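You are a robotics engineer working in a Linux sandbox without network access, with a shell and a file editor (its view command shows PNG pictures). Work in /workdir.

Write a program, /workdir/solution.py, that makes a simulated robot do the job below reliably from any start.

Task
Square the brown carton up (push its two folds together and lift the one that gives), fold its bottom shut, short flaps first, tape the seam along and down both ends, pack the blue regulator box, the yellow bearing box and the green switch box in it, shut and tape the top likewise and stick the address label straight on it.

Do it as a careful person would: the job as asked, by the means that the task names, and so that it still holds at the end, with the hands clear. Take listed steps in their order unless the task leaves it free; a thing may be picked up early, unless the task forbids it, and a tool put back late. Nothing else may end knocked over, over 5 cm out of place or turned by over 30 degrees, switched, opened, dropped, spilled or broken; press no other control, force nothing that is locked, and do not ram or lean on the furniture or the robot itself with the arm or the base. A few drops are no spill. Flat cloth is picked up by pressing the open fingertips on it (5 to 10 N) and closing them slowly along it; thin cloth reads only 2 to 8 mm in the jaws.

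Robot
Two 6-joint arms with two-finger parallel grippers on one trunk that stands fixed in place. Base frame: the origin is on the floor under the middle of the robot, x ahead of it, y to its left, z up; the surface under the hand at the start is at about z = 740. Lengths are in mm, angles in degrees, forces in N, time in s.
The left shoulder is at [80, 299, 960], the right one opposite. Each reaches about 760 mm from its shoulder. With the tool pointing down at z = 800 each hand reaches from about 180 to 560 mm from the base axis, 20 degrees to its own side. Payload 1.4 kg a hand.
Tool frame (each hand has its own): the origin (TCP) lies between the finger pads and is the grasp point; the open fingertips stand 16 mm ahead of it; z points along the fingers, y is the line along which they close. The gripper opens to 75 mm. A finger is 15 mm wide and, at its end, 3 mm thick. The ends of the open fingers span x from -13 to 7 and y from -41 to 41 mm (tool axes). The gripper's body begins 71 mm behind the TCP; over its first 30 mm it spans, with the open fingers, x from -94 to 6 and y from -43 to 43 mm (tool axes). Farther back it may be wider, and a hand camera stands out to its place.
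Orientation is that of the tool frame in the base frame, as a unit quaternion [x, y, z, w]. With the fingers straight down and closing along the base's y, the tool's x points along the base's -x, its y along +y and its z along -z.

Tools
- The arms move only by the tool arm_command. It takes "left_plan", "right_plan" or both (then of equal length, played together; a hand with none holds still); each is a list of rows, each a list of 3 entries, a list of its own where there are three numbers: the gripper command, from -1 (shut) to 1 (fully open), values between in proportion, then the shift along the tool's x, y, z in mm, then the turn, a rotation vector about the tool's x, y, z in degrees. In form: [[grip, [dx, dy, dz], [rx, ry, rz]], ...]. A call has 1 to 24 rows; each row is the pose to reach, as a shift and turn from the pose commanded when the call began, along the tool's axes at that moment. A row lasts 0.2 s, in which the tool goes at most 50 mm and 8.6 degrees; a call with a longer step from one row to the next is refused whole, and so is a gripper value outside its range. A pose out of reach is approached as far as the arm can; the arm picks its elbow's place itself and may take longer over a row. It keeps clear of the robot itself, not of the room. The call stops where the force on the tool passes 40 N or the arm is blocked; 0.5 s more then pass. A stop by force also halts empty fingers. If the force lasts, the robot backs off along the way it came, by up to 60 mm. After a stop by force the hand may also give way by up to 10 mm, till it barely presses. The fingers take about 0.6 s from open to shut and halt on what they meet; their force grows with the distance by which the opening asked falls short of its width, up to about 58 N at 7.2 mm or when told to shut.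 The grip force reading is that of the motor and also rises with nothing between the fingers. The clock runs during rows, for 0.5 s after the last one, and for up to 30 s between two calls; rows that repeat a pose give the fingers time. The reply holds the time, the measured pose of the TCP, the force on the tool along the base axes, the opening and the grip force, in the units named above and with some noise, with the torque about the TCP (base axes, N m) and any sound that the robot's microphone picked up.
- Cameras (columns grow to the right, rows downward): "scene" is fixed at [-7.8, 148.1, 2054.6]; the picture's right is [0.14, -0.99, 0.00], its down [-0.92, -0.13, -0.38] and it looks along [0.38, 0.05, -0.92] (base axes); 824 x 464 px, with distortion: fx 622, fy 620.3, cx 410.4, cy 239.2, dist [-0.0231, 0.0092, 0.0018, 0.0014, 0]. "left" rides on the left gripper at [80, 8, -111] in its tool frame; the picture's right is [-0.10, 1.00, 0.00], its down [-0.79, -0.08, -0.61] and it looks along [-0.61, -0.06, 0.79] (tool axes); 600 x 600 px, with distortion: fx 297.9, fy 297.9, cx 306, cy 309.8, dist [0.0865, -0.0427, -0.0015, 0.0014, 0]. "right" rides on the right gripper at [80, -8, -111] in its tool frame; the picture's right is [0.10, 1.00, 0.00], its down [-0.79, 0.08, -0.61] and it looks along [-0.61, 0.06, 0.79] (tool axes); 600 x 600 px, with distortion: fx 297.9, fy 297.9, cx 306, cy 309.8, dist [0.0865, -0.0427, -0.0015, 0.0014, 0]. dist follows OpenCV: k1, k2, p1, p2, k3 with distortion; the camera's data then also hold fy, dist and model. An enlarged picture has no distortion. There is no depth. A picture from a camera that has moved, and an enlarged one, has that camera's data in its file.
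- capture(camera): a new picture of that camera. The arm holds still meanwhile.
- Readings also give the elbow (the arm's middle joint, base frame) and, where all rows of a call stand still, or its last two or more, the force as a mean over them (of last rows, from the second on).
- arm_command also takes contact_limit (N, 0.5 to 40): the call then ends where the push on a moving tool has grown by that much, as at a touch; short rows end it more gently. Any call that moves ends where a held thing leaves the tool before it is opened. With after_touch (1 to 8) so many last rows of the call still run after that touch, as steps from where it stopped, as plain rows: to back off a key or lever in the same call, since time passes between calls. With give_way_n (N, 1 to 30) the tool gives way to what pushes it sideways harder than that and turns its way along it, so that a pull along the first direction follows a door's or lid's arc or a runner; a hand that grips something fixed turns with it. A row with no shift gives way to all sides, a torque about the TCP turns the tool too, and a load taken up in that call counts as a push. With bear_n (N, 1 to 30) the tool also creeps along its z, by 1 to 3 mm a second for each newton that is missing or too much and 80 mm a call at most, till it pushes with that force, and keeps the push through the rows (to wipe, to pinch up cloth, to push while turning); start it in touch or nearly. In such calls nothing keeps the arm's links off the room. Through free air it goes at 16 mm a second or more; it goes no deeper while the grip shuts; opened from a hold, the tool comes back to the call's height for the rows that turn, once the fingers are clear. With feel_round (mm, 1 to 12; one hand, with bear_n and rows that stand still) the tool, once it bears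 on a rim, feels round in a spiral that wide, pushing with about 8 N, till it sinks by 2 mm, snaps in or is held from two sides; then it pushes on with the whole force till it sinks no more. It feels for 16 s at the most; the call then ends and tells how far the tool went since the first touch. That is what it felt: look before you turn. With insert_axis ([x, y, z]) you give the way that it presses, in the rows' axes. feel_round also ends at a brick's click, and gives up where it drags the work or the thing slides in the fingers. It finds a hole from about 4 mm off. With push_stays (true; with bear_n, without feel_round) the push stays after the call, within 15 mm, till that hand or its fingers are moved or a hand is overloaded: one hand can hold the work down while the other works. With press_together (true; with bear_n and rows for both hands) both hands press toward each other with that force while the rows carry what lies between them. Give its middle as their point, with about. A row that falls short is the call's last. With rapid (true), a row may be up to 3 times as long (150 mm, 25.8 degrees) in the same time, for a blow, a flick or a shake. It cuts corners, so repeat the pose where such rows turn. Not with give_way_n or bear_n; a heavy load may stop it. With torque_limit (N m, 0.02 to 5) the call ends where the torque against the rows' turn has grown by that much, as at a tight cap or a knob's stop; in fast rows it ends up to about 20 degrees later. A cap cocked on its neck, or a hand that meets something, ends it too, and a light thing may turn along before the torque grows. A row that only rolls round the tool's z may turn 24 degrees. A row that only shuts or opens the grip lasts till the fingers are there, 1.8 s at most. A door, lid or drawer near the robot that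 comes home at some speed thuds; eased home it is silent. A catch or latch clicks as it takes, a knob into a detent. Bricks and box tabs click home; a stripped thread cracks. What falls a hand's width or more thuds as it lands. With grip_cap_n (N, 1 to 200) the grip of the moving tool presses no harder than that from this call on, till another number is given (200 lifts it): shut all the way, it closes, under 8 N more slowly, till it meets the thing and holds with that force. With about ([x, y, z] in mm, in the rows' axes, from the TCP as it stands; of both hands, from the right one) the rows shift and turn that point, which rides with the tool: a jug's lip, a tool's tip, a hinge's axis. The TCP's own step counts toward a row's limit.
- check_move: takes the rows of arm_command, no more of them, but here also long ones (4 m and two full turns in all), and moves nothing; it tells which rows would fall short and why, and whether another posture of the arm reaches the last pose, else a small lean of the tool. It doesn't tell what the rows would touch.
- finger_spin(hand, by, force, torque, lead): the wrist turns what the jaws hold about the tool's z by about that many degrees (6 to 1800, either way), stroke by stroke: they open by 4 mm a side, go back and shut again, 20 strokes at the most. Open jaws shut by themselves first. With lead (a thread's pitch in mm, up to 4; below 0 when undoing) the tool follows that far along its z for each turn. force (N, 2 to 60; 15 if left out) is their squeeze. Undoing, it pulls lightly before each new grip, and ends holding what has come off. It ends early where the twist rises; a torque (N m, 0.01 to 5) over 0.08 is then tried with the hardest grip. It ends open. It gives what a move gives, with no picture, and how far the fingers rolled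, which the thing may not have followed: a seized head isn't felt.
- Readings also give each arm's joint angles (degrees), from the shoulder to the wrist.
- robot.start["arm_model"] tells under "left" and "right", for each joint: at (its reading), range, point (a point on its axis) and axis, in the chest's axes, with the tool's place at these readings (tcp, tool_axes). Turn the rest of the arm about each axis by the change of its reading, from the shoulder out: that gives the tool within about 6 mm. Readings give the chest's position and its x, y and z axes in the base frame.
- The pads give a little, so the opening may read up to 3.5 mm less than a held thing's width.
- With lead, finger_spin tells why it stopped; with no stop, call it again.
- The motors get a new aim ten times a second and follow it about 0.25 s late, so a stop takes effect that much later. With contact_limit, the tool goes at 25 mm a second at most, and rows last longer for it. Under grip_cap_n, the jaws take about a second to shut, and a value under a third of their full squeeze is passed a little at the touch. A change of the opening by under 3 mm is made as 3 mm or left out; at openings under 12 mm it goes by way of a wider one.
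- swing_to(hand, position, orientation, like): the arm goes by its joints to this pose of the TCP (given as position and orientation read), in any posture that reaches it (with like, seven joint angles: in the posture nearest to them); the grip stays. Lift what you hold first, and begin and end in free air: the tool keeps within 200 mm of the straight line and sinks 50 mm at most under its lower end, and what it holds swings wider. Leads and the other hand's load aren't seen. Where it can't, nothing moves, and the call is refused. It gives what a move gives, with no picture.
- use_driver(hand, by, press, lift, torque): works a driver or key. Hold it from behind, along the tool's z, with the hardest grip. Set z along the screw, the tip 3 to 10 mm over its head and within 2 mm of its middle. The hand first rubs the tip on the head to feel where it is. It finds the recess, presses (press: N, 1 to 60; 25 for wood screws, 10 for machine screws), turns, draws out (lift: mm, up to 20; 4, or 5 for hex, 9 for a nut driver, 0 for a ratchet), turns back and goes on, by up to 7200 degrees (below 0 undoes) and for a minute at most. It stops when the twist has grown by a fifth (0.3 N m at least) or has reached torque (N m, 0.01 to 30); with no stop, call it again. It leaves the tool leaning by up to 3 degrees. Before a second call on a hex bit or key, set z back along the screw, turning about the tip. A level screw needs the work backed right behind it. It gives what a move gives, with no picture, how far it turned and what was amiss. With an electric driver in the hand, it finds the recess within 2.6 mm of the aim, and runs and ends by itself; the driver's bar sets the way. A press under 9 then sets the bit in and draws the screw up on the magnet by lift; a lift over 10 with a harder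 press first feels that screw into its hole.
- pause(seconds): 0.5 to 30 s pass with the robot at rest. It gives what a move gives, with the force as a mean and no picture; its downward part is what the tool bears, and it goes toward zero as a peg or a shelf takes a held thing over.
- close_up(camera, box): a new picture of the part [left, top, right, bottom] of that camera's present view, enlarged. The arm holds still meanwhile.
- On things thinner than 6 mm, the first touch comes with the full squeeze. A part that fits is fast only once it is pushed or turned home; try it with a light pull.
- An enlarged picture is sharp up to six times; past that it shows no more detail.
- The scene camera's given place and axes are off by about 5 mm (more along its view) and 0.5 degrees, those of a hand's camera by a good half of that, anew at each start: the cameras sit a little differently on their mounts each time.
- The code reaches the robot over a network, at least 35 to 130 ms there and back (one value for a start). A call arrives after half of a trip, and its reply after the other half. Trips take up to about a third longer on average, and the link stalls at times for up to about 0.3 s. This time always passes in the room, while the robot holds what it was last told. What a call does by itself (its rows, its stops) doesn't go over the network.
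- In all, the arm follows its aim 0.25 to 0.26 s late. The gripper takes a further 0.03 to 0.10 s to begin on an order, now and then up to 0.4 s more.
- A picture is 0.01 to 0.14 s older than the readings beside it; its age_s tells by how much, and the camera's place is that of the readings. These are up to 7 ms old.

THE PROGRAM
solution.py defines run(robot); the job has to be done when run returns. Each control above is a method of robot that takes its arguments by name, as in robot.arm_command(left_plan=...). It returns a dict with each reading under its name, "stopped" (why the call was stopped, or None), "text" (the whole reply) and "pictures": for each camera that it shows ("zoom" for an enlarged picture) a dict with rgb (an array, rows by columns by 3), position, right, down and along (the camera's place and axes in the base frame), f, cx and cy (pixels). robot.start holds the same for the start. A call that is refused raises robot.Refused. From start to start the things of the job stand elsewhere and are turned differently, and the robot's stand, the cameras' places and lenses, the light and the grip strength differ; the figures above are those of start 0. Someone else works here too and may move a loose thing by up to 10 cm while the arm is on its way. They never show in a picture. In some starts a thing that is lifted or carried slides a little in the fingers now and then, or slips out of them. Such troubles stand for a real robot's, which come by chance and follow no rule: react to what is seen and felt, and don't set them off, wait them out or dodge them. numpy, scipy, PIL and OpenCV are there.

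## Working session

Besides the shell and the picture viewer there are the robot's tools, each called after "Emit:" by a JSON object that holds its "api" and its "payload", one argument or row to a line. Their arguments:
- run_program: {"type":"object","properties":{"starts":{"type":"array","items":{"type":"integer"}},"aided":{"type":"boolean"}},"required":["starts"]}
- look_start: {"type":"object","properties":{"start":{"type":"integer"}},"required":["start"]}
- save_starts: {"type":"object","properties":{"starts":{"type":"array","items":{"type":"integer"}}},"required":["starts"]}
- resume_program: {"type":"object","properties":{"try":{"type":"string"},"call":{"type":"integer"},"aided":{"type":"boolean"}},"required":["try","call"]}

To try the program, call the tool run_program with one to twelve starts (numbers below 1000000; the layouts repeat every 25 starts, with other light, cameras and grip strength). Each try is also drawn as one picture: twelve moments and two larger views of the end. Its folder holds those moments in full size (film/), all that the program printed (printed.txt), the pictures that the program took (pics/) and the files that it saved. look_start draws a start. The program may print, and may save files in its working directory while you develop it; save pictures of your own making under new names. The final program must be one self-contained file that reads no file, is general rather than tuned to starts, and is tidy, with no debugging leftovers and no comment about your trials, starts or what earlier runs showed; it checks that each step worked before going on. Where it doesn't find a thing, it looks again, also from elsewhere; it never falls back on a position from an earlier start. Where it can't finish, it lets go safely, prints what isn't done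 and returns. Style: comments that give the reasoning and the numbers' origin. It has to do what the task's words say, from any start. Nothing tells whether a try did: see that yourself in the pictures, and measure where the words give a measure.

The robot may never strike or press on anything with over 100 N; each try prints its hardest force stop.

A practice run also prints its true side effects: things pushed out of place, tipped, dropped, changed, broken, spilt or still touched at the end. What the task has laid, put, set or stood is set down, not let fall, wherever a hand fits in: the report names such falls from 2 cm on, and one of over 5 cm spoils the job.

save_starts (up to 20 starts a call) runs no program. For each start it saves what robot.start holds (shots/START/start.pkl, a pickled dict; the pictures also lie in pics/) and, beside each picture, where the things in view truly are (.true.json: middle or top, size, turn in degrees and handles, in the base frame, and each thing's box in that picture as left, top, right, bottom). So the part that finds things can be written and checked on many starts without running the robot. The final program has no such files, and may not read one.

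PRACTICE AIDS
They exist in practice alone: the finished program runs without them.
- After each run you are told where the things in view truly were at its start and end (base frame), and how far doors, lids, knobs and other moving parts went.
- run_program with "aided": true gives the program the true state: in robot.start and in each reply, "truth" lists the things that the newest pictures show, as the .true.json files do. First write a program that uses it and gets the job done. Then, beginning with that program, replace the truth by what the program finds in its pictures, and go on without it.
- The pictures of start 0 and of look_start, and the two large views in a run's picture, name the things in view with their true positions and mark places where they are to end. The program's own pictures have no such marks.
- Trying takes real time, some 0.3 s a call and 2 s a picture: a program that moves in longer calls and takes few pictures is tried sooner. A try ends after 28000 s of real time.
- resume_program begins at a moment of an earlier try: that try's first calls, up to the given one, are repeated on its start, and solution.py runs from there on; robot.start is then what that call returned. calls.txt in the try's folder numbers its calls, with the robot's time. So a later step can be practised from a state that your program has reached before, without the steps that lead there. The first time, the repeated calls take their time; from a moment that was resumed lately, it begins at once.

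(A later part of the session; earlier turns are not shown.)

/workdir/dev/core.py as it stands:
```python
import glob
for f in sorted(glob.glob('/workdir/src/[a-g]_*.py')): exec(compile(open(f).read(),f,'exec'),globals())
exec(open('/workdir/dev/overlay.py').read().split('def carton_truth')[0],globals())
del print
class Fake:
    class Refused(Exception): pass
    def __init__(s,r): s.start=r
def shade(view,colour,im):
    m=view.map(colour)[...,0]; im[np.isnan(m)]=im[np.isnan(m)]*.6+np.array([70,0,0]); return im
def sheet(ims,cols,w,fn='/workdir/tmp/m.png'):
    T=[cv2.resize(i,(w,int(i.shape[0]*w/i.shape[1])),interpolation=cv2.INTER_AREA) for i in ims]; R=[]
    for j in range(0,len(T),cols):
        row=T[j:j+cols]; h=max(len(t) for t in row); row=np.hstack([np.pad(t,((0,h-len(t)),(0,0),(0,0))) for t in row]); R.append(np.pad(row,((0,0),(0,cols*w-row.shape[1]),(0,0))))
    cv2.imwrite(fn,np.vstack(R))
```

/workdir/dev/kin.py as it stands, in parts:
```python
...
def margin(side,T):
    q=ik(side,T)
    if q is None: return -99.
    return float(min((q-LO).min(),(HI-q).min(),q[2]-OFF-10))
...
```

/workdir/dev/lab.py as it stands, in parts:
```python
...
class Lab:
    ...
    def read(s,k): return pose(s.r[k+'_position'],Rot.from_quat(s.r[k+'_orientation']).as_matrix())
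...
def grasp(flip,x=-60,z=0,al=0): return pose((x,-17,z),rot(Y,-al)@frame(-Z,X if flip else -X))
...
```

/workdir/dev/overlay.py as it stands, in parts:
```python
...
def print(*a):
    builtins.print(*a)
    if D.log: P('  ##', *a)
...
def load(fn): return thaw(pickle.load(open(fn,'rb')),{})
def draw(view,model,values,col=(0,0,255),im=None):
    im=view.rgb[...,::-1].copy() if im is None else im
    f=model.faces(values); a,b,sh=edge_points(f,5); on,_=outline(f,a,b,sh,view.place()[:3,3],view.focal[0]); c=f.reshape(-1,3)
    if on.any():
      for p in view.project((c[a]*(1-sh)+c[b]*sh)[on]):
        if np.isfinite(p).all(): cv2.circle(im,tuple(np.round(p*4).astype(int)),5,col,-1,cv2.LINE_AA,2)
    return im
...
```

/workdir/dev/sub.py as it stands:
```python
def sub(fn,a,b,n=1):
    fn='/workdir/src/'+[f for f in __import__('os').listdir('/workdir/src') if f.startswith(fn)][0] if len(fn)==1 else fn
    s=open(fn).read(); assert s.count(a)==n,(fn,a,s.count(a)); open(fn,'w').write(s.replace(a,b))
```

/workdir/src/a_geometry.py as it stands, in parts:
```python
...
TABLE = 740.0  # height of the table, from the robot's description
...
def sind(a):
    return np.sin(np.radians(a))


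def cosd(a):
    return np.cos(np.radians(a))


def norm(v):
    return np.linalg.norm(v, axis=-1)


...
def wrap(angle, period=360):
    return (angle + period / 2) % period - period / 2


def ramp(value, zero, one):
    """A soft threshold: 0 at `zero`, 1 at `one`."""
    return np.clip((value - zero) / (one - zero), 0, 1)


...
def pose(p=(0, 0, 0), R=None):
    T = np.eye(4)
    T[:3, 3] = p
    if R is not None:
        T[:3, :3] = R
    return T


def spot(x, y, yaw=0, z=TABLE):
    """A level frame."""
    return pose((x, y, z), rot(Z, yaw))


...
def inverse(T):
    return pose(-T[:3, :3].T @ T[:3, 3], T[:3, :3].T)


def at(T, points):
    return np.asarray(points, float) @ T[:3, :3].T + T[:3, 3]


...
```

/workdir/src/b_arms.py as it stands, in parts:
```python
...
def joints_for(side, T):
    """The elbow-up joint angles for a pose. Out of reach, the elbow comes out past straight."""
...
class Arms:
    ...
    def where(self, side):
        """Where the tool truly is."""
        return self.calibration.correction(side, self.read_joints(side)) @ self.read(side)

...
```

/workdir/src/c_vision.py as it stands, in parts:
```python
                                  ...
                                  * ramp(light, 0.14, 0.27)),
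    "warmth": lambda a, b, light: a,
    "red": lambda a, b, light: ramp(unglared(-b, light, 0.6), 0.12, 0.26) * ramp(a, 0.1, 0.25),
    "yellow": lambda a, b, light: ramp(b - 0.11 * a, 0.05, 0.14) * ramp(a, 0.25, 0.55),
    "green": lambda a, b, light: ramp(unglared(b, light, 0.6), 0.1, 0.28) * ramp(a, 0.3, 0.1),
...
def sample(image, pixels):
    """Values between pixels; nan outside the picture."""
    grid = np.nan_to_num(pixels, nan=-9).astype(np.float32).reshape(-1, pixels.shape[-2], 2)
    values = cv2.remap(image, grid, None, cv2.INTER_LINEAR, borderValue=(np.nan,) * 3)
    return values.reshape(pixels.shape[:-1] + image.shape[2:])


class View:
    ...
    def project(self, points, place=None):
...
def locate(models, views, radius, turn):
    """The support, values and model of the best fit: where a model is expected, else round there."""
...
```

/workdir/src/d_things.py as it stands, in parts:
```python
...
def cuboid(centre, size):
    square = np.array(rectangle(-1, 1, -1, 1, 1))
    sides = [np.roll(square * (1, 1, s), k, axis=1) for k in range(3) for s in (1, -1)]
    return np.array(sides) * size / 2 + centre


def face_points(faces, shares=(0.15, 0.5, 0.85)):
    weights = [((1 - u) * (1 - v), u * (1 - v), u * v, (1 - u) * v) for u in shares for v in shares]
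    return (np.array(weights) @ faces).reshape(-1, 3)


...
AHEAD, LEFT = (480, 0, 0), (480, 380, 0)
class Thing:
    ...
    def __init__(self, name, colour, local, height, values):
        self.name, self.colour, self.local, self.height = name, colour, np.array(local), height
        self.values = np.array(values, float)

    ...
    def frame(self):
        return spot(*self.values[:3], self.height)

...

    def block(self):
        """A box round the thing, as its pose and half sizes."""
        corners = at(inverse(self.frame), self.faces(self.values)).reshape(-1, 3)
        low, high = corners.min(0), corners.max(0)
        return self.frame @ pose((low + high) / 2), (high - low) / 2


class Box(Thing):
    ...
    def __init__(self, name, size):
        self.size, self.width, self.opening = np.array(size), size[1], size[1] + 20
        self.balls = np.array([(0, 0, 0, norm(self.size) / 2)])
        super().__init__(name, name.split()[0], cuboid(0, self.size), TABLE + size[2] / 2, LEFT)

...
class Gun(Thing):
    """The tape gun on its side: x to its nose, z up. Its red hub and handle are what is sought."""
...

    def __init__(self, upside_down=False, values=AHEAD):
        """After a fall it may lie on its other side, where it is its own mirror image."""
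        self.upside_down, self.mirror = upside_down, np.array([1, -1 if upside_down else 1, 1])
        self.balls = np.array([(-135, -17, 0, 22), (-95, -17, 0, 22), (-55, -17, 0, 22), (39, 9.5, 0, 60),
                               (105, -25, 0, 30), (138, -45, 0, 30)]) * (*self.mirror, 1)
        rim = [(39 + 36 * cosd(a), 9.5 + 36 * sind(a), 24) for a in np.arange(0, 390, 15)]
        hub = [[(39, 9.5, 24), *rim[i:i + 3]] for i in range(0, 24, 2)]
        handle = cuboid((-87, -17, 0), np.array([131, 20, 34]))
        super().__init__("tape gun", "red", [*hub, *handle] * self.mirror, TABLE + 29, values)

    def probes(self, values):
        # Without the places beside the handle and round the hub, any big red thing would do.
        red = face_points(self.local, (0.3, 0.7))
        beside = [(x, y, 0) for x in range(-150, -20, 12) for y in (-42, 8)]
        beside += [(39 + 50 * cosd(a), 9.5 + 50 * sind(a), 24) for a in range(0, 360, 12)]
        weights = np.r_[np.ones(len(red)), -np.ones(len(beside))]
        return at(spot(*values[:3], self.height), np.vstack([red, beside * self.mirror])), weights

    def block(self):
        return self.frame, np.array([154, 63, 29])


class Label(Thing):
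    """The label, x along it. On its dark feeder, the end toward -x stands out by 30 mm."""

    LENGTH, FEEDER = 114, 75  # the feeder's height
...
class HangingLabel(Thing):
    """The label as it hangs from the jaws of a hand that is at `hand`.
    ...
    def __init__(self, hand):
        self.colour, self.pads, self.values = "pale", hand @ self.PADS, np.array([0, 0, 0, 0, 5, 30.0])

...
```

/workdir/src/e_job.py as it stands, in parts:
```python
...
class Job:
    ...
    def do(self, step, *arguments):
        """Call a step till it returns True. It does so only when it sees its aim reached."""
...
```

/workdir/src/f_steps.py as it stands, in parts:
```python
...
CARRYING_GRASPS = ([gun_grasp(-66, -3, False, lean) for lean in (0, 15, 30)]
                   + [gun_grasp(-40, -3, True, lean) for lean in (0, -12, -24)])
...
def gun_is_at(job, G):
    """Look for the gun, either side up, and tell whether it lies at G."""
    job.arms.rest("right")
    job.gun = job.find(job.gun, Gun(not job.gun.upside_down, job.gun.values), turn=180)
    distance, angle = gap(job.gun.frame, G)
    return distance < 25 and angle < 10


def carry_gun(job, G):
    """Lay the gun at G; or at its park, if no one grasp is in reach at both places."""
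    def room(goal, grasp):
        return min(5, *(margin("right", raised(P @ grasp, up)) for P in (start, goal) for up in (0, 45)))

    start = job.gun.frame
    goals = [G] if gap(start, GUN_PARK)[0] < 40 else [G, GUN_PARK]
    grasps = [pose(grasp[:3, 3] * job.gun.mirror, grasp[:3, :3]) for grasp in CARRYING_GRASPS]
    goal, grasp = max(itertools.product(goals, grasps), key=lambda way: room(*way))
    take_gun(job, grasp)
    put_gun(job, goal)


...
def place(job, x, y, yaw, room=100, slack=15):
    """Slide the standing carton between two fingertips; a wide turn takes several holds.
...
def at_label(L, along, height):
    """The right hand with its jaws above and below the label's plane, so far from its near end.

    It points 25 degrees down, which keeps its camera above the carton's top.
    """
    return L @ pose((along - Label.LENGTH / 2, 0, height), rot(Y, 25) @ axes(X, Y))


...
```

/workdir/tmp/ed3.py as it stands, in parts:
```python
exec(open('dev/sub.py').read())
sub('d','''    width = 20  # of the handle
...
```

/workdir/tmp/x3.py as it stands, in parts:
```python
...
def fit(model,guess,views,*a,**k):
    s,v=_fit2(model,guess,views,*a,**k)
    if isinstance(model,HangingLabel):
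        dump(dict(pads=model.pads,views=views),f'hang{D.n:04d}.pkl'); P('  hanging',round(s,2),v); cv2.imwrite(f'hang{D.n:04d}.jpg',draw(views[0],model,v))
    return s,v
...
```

```bash
cd /workdir; grep -h "margin" runs/086_start21/log.txt | head -5; ls runs/086_start11/g*.jpg; python3 - <<'EOF'
exec(open('/workdir/dev/core.py').read())
ims=[]
for f in ('11/g0126','11/g0135','11/g0150','4/g0127','4/g0109','12/g0134','12/g0143','12/g0159','4/g0136'):
    d=load(f'/workdir/runs/086_start{f}.pkl'); g=d['models'][0]
    for w in (d['views'][0],d['views'][-1]):
        p=w.project(g.frame[None,:3,3])[0]; r=int(200*w.focal[0]/norm(g.frame[:3,3]-w.place()[:3,3])); r=min(r,300)
        ims.append(cv2.resize(cv2.getRectSubPix(w.rgb[...,::-1].copy(),(2*r,2*r),tuple(np.nan_to_num(p,nan=300).astype(float))),(400,400)))
sheet(ims[:16],4,400)
EOF
```

```text
     margin right -18 [417.7 244.6 861.2] [42.8 88.2 11.1 32.  36.2 58.4]
     margin right -18 [417.7 244.6 836.2] [42.8 90.9 11.1 29.3 36.2 58.4]
     margin right -20 [422.4 251.9 829.7] [43.  91.6  9.  28.4 36.4 58.6]
     margin right -16 [417.7 233.6 801.2] [42.1 94.7 12.4 26.3 35.7 57.4]
     margin right -16 [417.7 225.6 779.2] [41.5 97.1 13.  24.4 35.3 56.7]
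runs/086_start11/g0098.jpg
runs/086_start11/g0102.jpg
runs/086_start11/g0105.jpg
runs/086_start11/g0122.jpg
runs/086_start11/g0126.jpg
runs/086_start11/g0130.jpg
runs/086_start11/g0147.jpg
runs/086_start11/g0150.jpg
runs/086_start11/g0153.jpg
```

View /workdir/tmp/m.png

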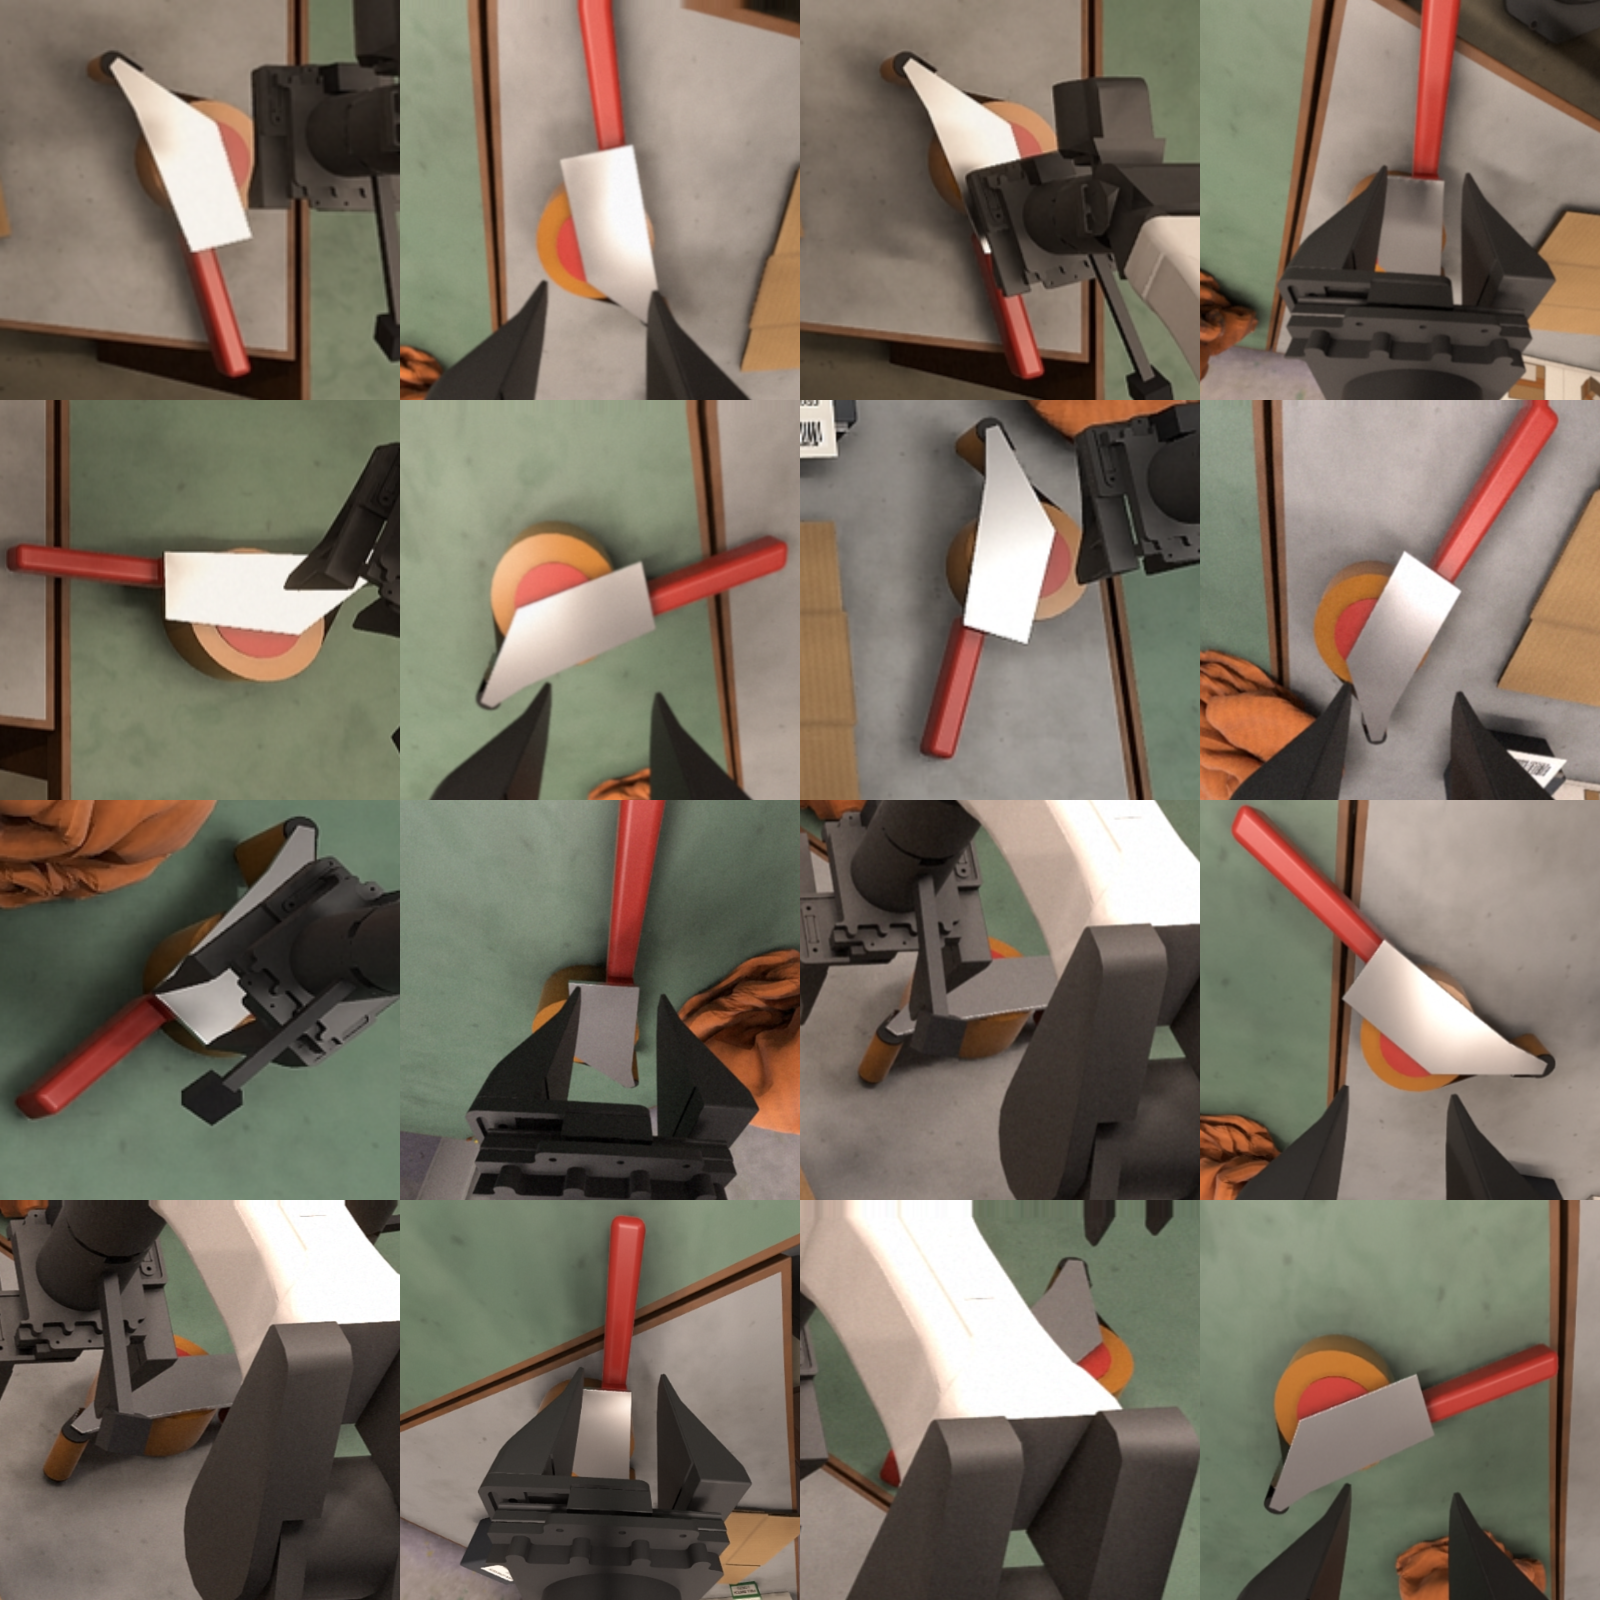

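```bash
cd /workdir && python3 - <<'EOF'
exec(open('/workdir/dev/core.py').read())
import pickle
ims=[]
for f in ('11/g0122','11/g0147','4/g0123','4/g0148'):
    d=load(f'/workdir/runs/086_start{f}.pkl'); g=d['models'][0]; w=d['views'][0]; t=d['truth'].get('red tape gun'); print(f,t)
    bias={'11':(0.1,.4),'4':(-16.3,-11.8)}[f.split('/')[0]]
    G=spot(*(np.array(t['centre'][:2])+bias),t['yaw'],767)
    for z in (27,):
        y,x=np.mgrid[80:-80:-.5,-170:170:.5]
        im=np.nan_to_num(sample(w.rgb.astype(np.float32),w.project(at(G,np.dstack([x,y,0*x+np.where(x<-45,12,z)])))))[...,::-1].astype(np.uint8).copy()
        for xx in range(-160,170,20): cv2.line(im,((xx+170)*2,0),((xx+170)*2,319),(0,255,255) if xx==0 else (120,120,0),1)
        for yy in range(-60,80,20): cv2.line(im,(0,(80-yy)*2),(679,(80-yy)*2),(0,255,255) if yy==0 else (120,120,0),1)
        ims.append(im)
sheet(ims,2,760)
for cx in (405,420,440):
  for name,S in (('mid',spot(cx,230,90,845)),('L',spot(cx-42.5,230,90,845))):
    print(cx,name,[round(margin('right',at_label(S,a,h))) for a,h in ((30,105),(10,105),(22,110),(0,10))],joints_for('right',at_label(S,30,105)))
EOF
```

```text
11/g0122 {'name': 'red tape gun', 'centre': [449.0, -267.0, 767.0], 'size': [307.0, 125.0, 58.0], 'yaw': 20.0, 'tilt': 176, 'foot_top_z': [725.0, 809.0], 'handles': [[355.0, -282.0, 760.0]]}
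11/g0147 {'name': 'red tape gun', 'centre': [437.0, -472.0, 767.0], 'size': [307.0, 125.0, 58.0], 'yaw': -91.0, 'tilt': 176, 'foot_top_z': [727.0, 808.0], 'handles': [[455.0, -379.0, 761.0]]}
4/g0123 {'name': 'red tape gun', 'centre': [462.0, -247.0, 767.0], 'size': [307.0, 125.0, 58.0], 'yaw': -19.0, 'tilt': 176, 'foot_top_z': [727.0, 808.0], 'handles': [[379.0, -200.0, 761.0]]}
4/g0148 {'name': 'red tape gun', 'centre': [452.0, -464.0, 767.0], 'size': [307.0, 125.0, 58.0], 'yaw': -86.0, 'tilt': 176, 'foot_top_z': [727.0, 808.0], 'handles': [[463.0, -370.0, 761.0]]}
405 mid [41, 44, 43, 44] [42.2 49.8 69.6  5.4 47.8 65. ]
405 L [49, 47, 48, 46] [45.5 42.5 83.1 -2.4 50.5 67.4]
420 mid [35, 41, 37, 43] [41.1 52.8 63.9  8.6 46.9 64.1]
420 L [48, 46, 47, 45] [44.3 44.9 78.7  0.1 49.5 66.6]
440 mid [26, 33, 28, 42] [39.7 57.5 55.  13.6 45.8 63. ]
440 L [44, 45, 45, 44] [42.7 48.4 72.3  3.9 48.3 65.4]
```

View /workdir/tmp/m.png

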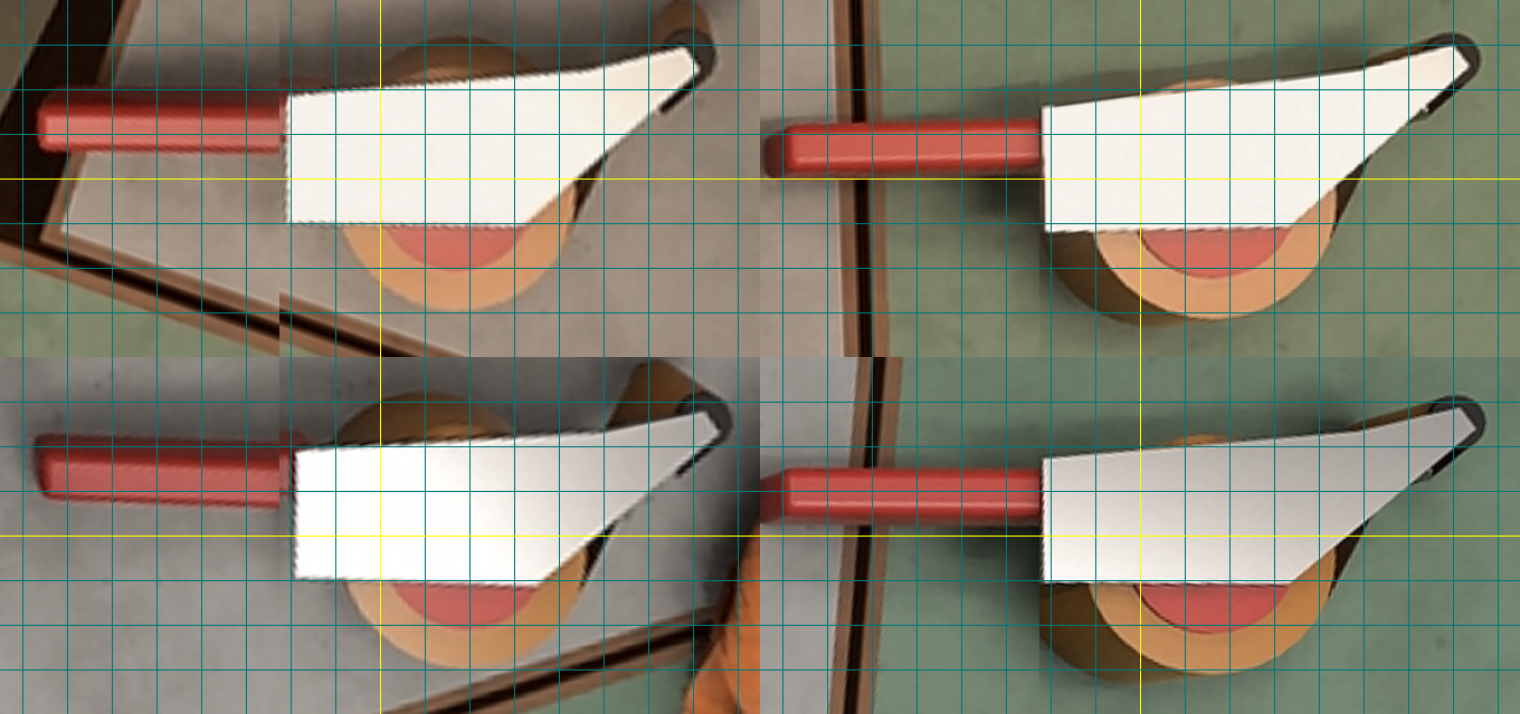

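```bash
cd /workdir && cat > tmp/ed4.py <<'EOF'
exec(open('dev/sub.py').read())
s=open('src/d_things.py').read()
a=s.index('    def __init__(self, upside_down=False'); b=s.index('    def block(self):\n        return self.frame, np.array([154')
s=s[:a]+'''    def __init__(self, upside_down=False, values=AHEAD):
        """After a fall it may lie on its other side, where it is its own mirror image.

        Its side plate then hides all but a segment of the hub, and the handle slopes to the table.
        """
        self.upside_down, self.mirror = upside_down, np.array([1, -1 if upside_down else 1, 1])
        self.balls = np.array([(-135, -17, 0, 22), (-95, -17, 0, 22), (-55, -17, 0, 22), (39, 9.5, 0, 60),
                               (105, -25, 0, 30), (138, -45, 0, 30)]) * (*self.mirror, 1)
        if upside_down:
            middle, arc, handle = (39, 21, 22), np.linspace(20, 160, 11), ((-97, -17, -8), (110, 20, 34))
        else:
            middle, arc, handle = (39, 9.5, 24), np.linspace(0, 360, 25), ((-87, -17, 0), (131, 20, 34))
        rim = [(39 + 36 * cosd(a), 9.5 + 36 * sind(a), middle[2]) for a in arc]
        hub = [[middle, *rim[i:i + 3]] for i in range(0, len(rim) - 1, 2)]
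        super().__init__("tape gun", "red", [*hub, *cuboid(*handle)] * self.mirror, TABLE + 29, values)

    def probes(self, values):
        # Without the places beside the handle and round the hub, any big red thing would do.
        red = face_points(self.local, (0.3, 0.7))
        beside = [(x, y, 0) for x in range(-150, -20, 12) for y in (-42, 8)]
        beside += [(39 + 50 * cosd(a), 9.5 + 50 * sind(a), 24) for a in range(0, 360, 12)]
        weights = np.r_[np.ones(len(red)), -np.ones(len(beside))]
        return at(spot(*values[:3], self.height), np.vstack([red, beside * self.mirror])), weights

'''+s[b:]
open('src/d_things.py','w').write(s)
sub('d','''self.colour, self.pads, self.values = "pale", hand @ self.PADS, np.array([0, 0, 0, 0, 5, 30.0])''','''self.colour, self.pads, self.values = "grey", hand @ self.PADS, np.array([0, 0, 0, 0, 5, 20.0])''')
sub('c','''    "warmth": lambda a, b, light: a,
''','''    "warmth": lambda a, b, light: a,
    "grey": lambda a, b, light: ramp(a, 0.42, 0.2),
''')
sub('f','''    grasps = [pose(grasp[:3, 3] * job.gun.mirror, grasp[:3, :3]) for grasp in CARRYING_GRASPS]
''','''    # Upside down, the handle lies 34 mm to the other side, and the side plate covers its root.
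    grasps = [pose(np.multiply((-16, 34, 0), job.gun.upside_down)) @ grasp for grasp in CARRYING_GRASPS]
''')
sub('f','''Gun(not job.gun.upside_down, job.gun.values), turn=180)''','''Gun(not job.gun.upside_down, job.gun.values), radius=200, turn=180)''')
EOF
python3 tmp/ed4.py; cat > tmp/t4.py <<'EOF'
exec(open('/workdir/dev/core.py').read())
import time
ims=[]
for s in (3,21,14):
    d=load(glob.glob(f'/workdir/runs/086_start{s}/hang*.pkl')[0]); m=HangingLabel(d['pads']@inverse(HangingLabel.PADS))
    for t0 in (-8,8,0):
        g=m.values.copy(); g[2]=t0; sup,v=fit(m,g,d['views']); print(s,t0,round(sup,2),v)
    ims.append(draw(d['views'][0],m,v)[:400,100:500])
rng=np.random.default_rng(0)
for f in sorted(glob.glob('/workdir/runs/086_start*/g*.pkl')):
    d=load(f); t=d['truth'].get('red tape gun'); g=d['models'][0]; s=f.split('start')[1].split('/')[0]
    bias={'11':(0.1,.4),'4':(-16.3,-11.8),'12':(-22.1,-5.3)}[s]
    guess=g.values+rng.uniform(-1,1,3)*(120,120,180); t0=time.time()
    if not d['views']: continue
    sup,v,m=locate([Gun(False,guess),Gun(True,guess)],d['views'],200,180)
    err=np.r_[v[:2]-t['centre'][:2]-bias,wrap(v[2]-t['yaw'])] if t else v-g.values
    print(f[-16:],''.join(w.camera[0] for w in d['views']),m.upside_down,round(sup,2),err,'' if t else 'no truth',round(time.time()-t0,1))
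    if len(ims)<12 and len(d['views'])>1:
        w=d['views'][-1]; ims.append(cv2.getRectSubPix(draw(w,m,v),(400,400),(300.,200.)))
sheet(ims,4,400)
EOF
python3 tmp/t4.py
```

```text
3 -8 0.0 [ 0.  0. -8.  0.  5. 20.]
3 8 0.0 [ 0.  0.  8.  0.  5. 20.]
3 0 0.0 [-0.   2.7  0.3 -0.1  5.  20. ]
21 -8 0.62 [ -2.6  -1.3 -13.5   1.2   0.2   5.7]
21 8 0.62 [ -2.8  -1.7 -12.7   1.1  -0.4   6.8]
21 0 0.62 [ -2.6  -1.5 -13.2   1.2   0.    6.2]
14 -8 0.0 [-1.4  1.9 -4.9  0.3  5.1 20. ]
14 8 0.11 [ 2.1  0.3  4.6 -0.6  5.1 20. ]
14 0 0.0 [ 0.4 -0.  -0.7 -0.1  5.  20. ]
tart11/g0098.pkl s True 0.89 [  43.5   -2.  -327.5] no truth 0.2
tart11/g0102.pkl sr True 0.87 [ 2.7 -1.   0.4]  0.3
tart11/g0105.pkl sr True 0.74 [ 0.2  2.7 -0.1]  0.3
tart11/g0109.pkl sr True 0.93 [2.7 0.1 0.3]  0.3
tart11/g0122.pkl slr True 0.73 [-2.6  0.2 -1. ]  0.4
tart11/g0126.pkl slr True 0.74 [-3.8  3.  -0.2]  0.2
tart11/g0130.pkl slr True 0.72 [-3.1  3.8  0.9]  0.4
tart11/g0135.pkl slr True 0.77 [-2.8  1.4 -0.1]  0.4
tart11/g0147.pkl s True 0.92 [0.2 0.9 0.7]  0.2
tart11/g0150.pkl sr True 0.88 [-1.2  1.7  0.8]  0.3
tart11/g0153.pkl sr True 0.77 [-0.1  2.9  1.1]  0.3
tart12/g0106.pkl s True 0.57 [ 37.4 -19.4  28.9] no truth 0.2
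tart12/g0110.pkl sr True 0.58 [5.2 3.5 0.4]  0.4
tart12/g0113.pkl sr True 0.4 [ 2.4 -3.6 -2.8]  0.4
tart12/g0117.pkl sr True 0.63 [ 9.7  4.  -0.5]  0.4
tart12/g0130.pkl slr True 0.62 [15.6 -3.6 -2.7]  0.6
tart12/g0134.pkl slr True 0.77 [13.7  5.  -1.2]  0.4
tart12/g0138.pkl slr True 0.56 [13.3  4.2 -2.6]  0.6
tart12/g0143.pkl slr True 0.64 [12.5  6.  -1.4]  0.7
tart12/g0156.pkl s True 0.48 [ 4.2 -5.8  3. ]  0.2
tart12/g0159.pkl sr True 0.79 [8.6 0.5 0.8]  0.3
tart12/g0162.pkl sr True 0.63 [9.5 5.8 1. ]  0.4
start4/g0098.pkl s True 0.63 [47.7  2.8 39.1] no truth 0.2
start4/g0102.pkl sr True 0.59 [-1.9 -2.9 -0.4]  0.4
start4/g0105.pkl sr True 0.81 [-2.5  0.8 -1.4]  0.3
start4/g0109.pkl sr True 0.79 [-1.9 -1.2 -0.6]  0.3
start4/g0123.pkl slr True 0.86 [ 6.1 -0.3 -2. ]  0.3
start4/g0127.pkl slr True 0.86 [ 6.9  1.7 -0.9]  0.4
start4/g0131.pkl slr True 0.81 [ 5.3  4.7 -0.4]  0.2
start4/g0136.pkl slr True 0.89 [ 3.5  1.6 -1.2]  0.3
start4/g0148.pkl s True 0.89 [ 1.8  2.7 -1. ]  0.1
start4/g0151.pkl sr True 0.83 [ 0.8 -1.7 -1.1]  0.3
start4/g0154.pkl sr True 0.84 [ 1.9  3.  -0.8]  0.3
```

View /workdir/tmp/m.png

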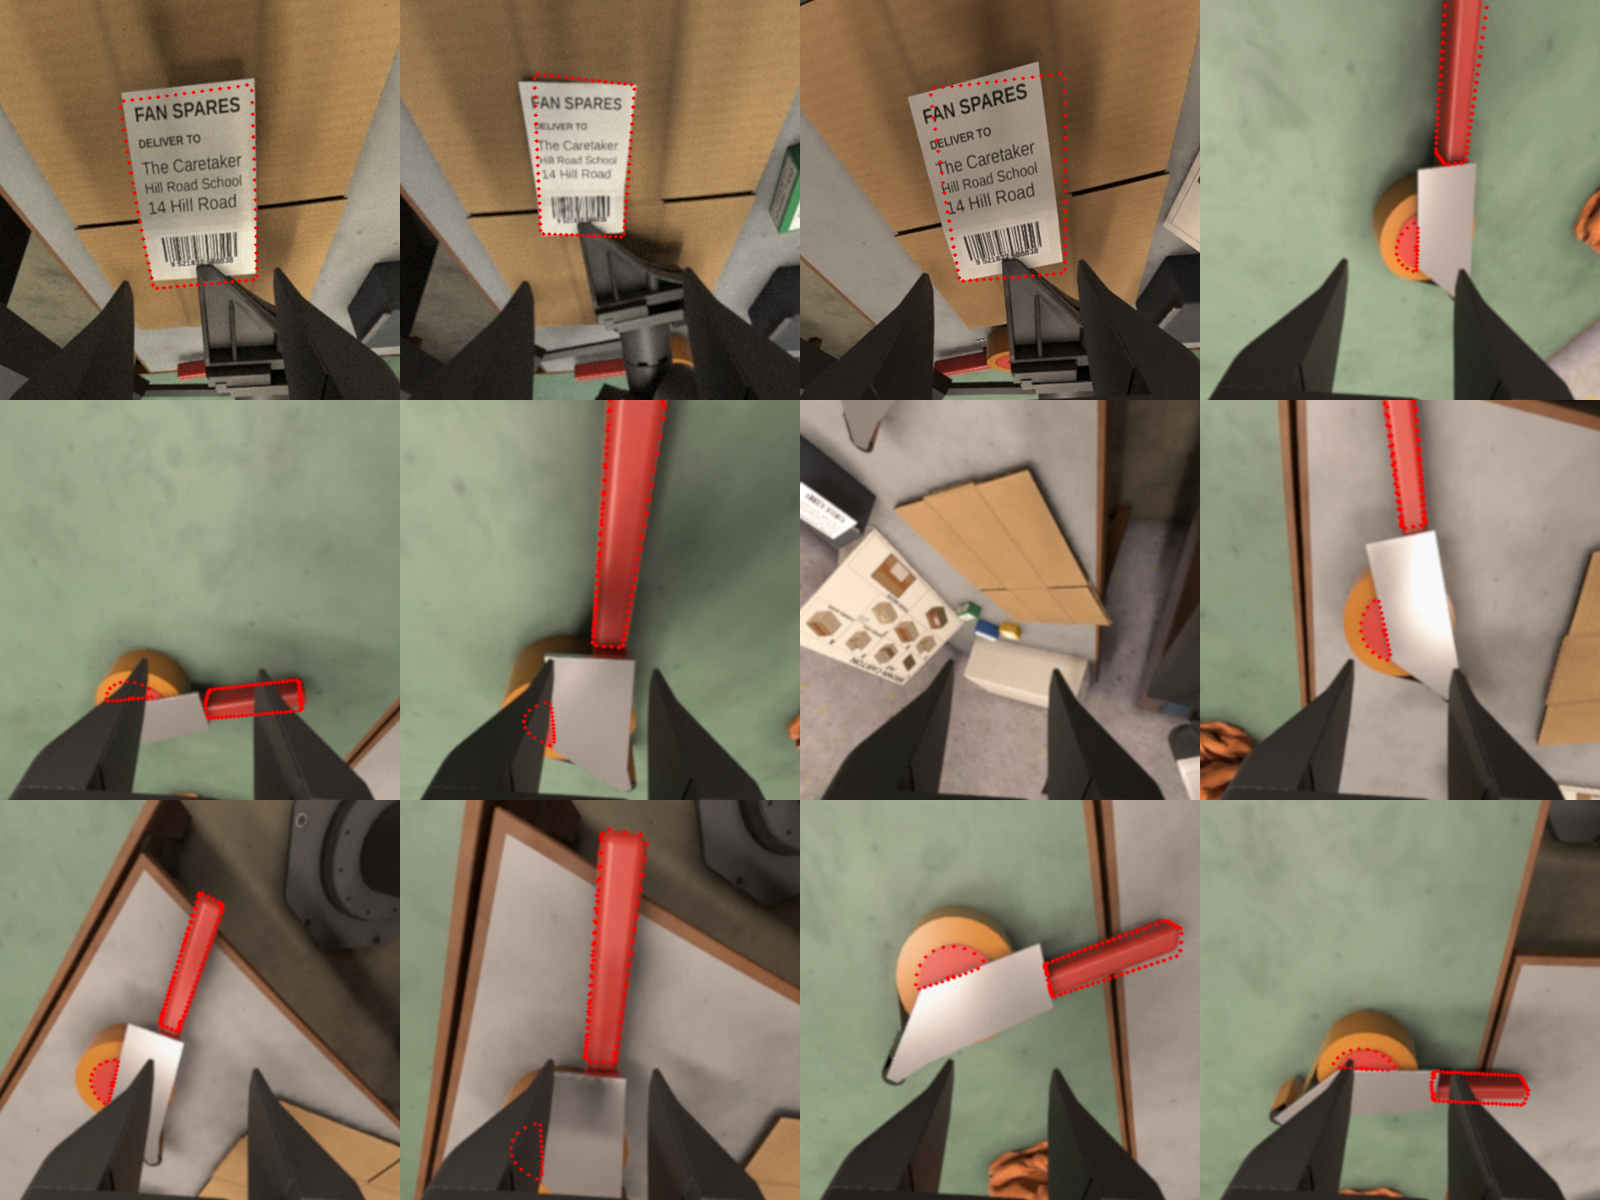

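```bash
cd /workdir; ls; ls runs | tail; wc -l src/*.py; cat dev/build.sh; cat tmp/t4.py
```

```text
__pycache__
dev
pics
runs
shots
solution.py
src
src_077
src_079
src_081
src_082
src_084
src_085
start0
tmp
085_start110
085_start111
085_start112
085_start117
086_start11
086_start12
086_start14
086_start21
086_start3
086_start4
   120 src/a_geometry.py
   335 src/b_arms.py
   381 src/c_vision.py
   248 src/d_things.py
   159 src/e_job.py
   879 src/f_steps.py
    40 src/g_run.py
  2162 total
#!/bin/bash
# build.sh            -> final solution.py ; build.sh 'dict(until=5)' [extra.py] -> dev build
cd /workdir; cat src/[a-g]_*.py > solution.py
if [ -n "$1" ]; then cat dev/overlay.py >> solution.py; echo "OPT.update($1)" >> solution.py; [ -n "$2" ] && cat $2 >> solution.py; fi
python3 -m py_compile solution.py && python3 -m pyflakes solution.py 2>/dev/null | grep -v "imported but unused\|redefinition" | head
exec(open('/workdir/dev/core.py').read())
import time
ims=[]
for s in (3,21,14):
    d=load(glob.glob(f'/workdir/runs/086_start{s}/hang*.pkl')[0]); m=HangingLabel(d['pads']@inverse(HangingLabel.PADS))
    for t0 in (-8,8,0):
        g=m.values.copy(); g[2]=t0; sup,v=fit(m,g,d['views']); print(s,t0,round(sup,2),v)
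    ims.append(draw(d['views'][0],m,v)[:400,100:500])
rng=np.random.default_rng(0)
for f in sorted(glob.glob('/workdir/runs/086_start*/g*.pkl')):
    d=load(f); t=d['truth'].get('red tape gun'); g=d['models'][0]; s=f.split('start')[1].split('/')[0]
    bias={'11':(0.1,.4),'4':(-16.3,-11.8),'12':(-22.1,-5.3)}[s]
    guess=g.values+rng.uniform(-1,1,3)*(120,120,180); t0=time.time()
    if not d['views']: continue
    sup,v,m=locate([Gun(False,guess),Gun(True,guess)],d['views'],200,180)
    err=np.r_[v[:2]-t['centre'][:2]-bias,wrap(v[2]-t['yaw'])] if t else v-g.values
    print(f[-16:],''.join(w.camera[0] for w in d['views']),m.upside_down,round(sup,2),err,'' if t else 'no truth',round(time.time()-t0,1))
    if len(ims)<12 and len(d['views'])>1:
        w=d['views'][-1]; ims.append(cv2.getRectSubPix(draw(w,m,v),(400,400),(300.,200.)))
sheet(ims,4,400)
```

```bash
cd /workdir; diff -r src_085 src | head -500
```

```text
Only in src: a_geometry.py
Only in src: b_arms.py
Only in src: c_vision.py
Only in src: d_things.py
Only in src: e_job.py
Only in src: f_steps.py
Only in src: g_run.py
```

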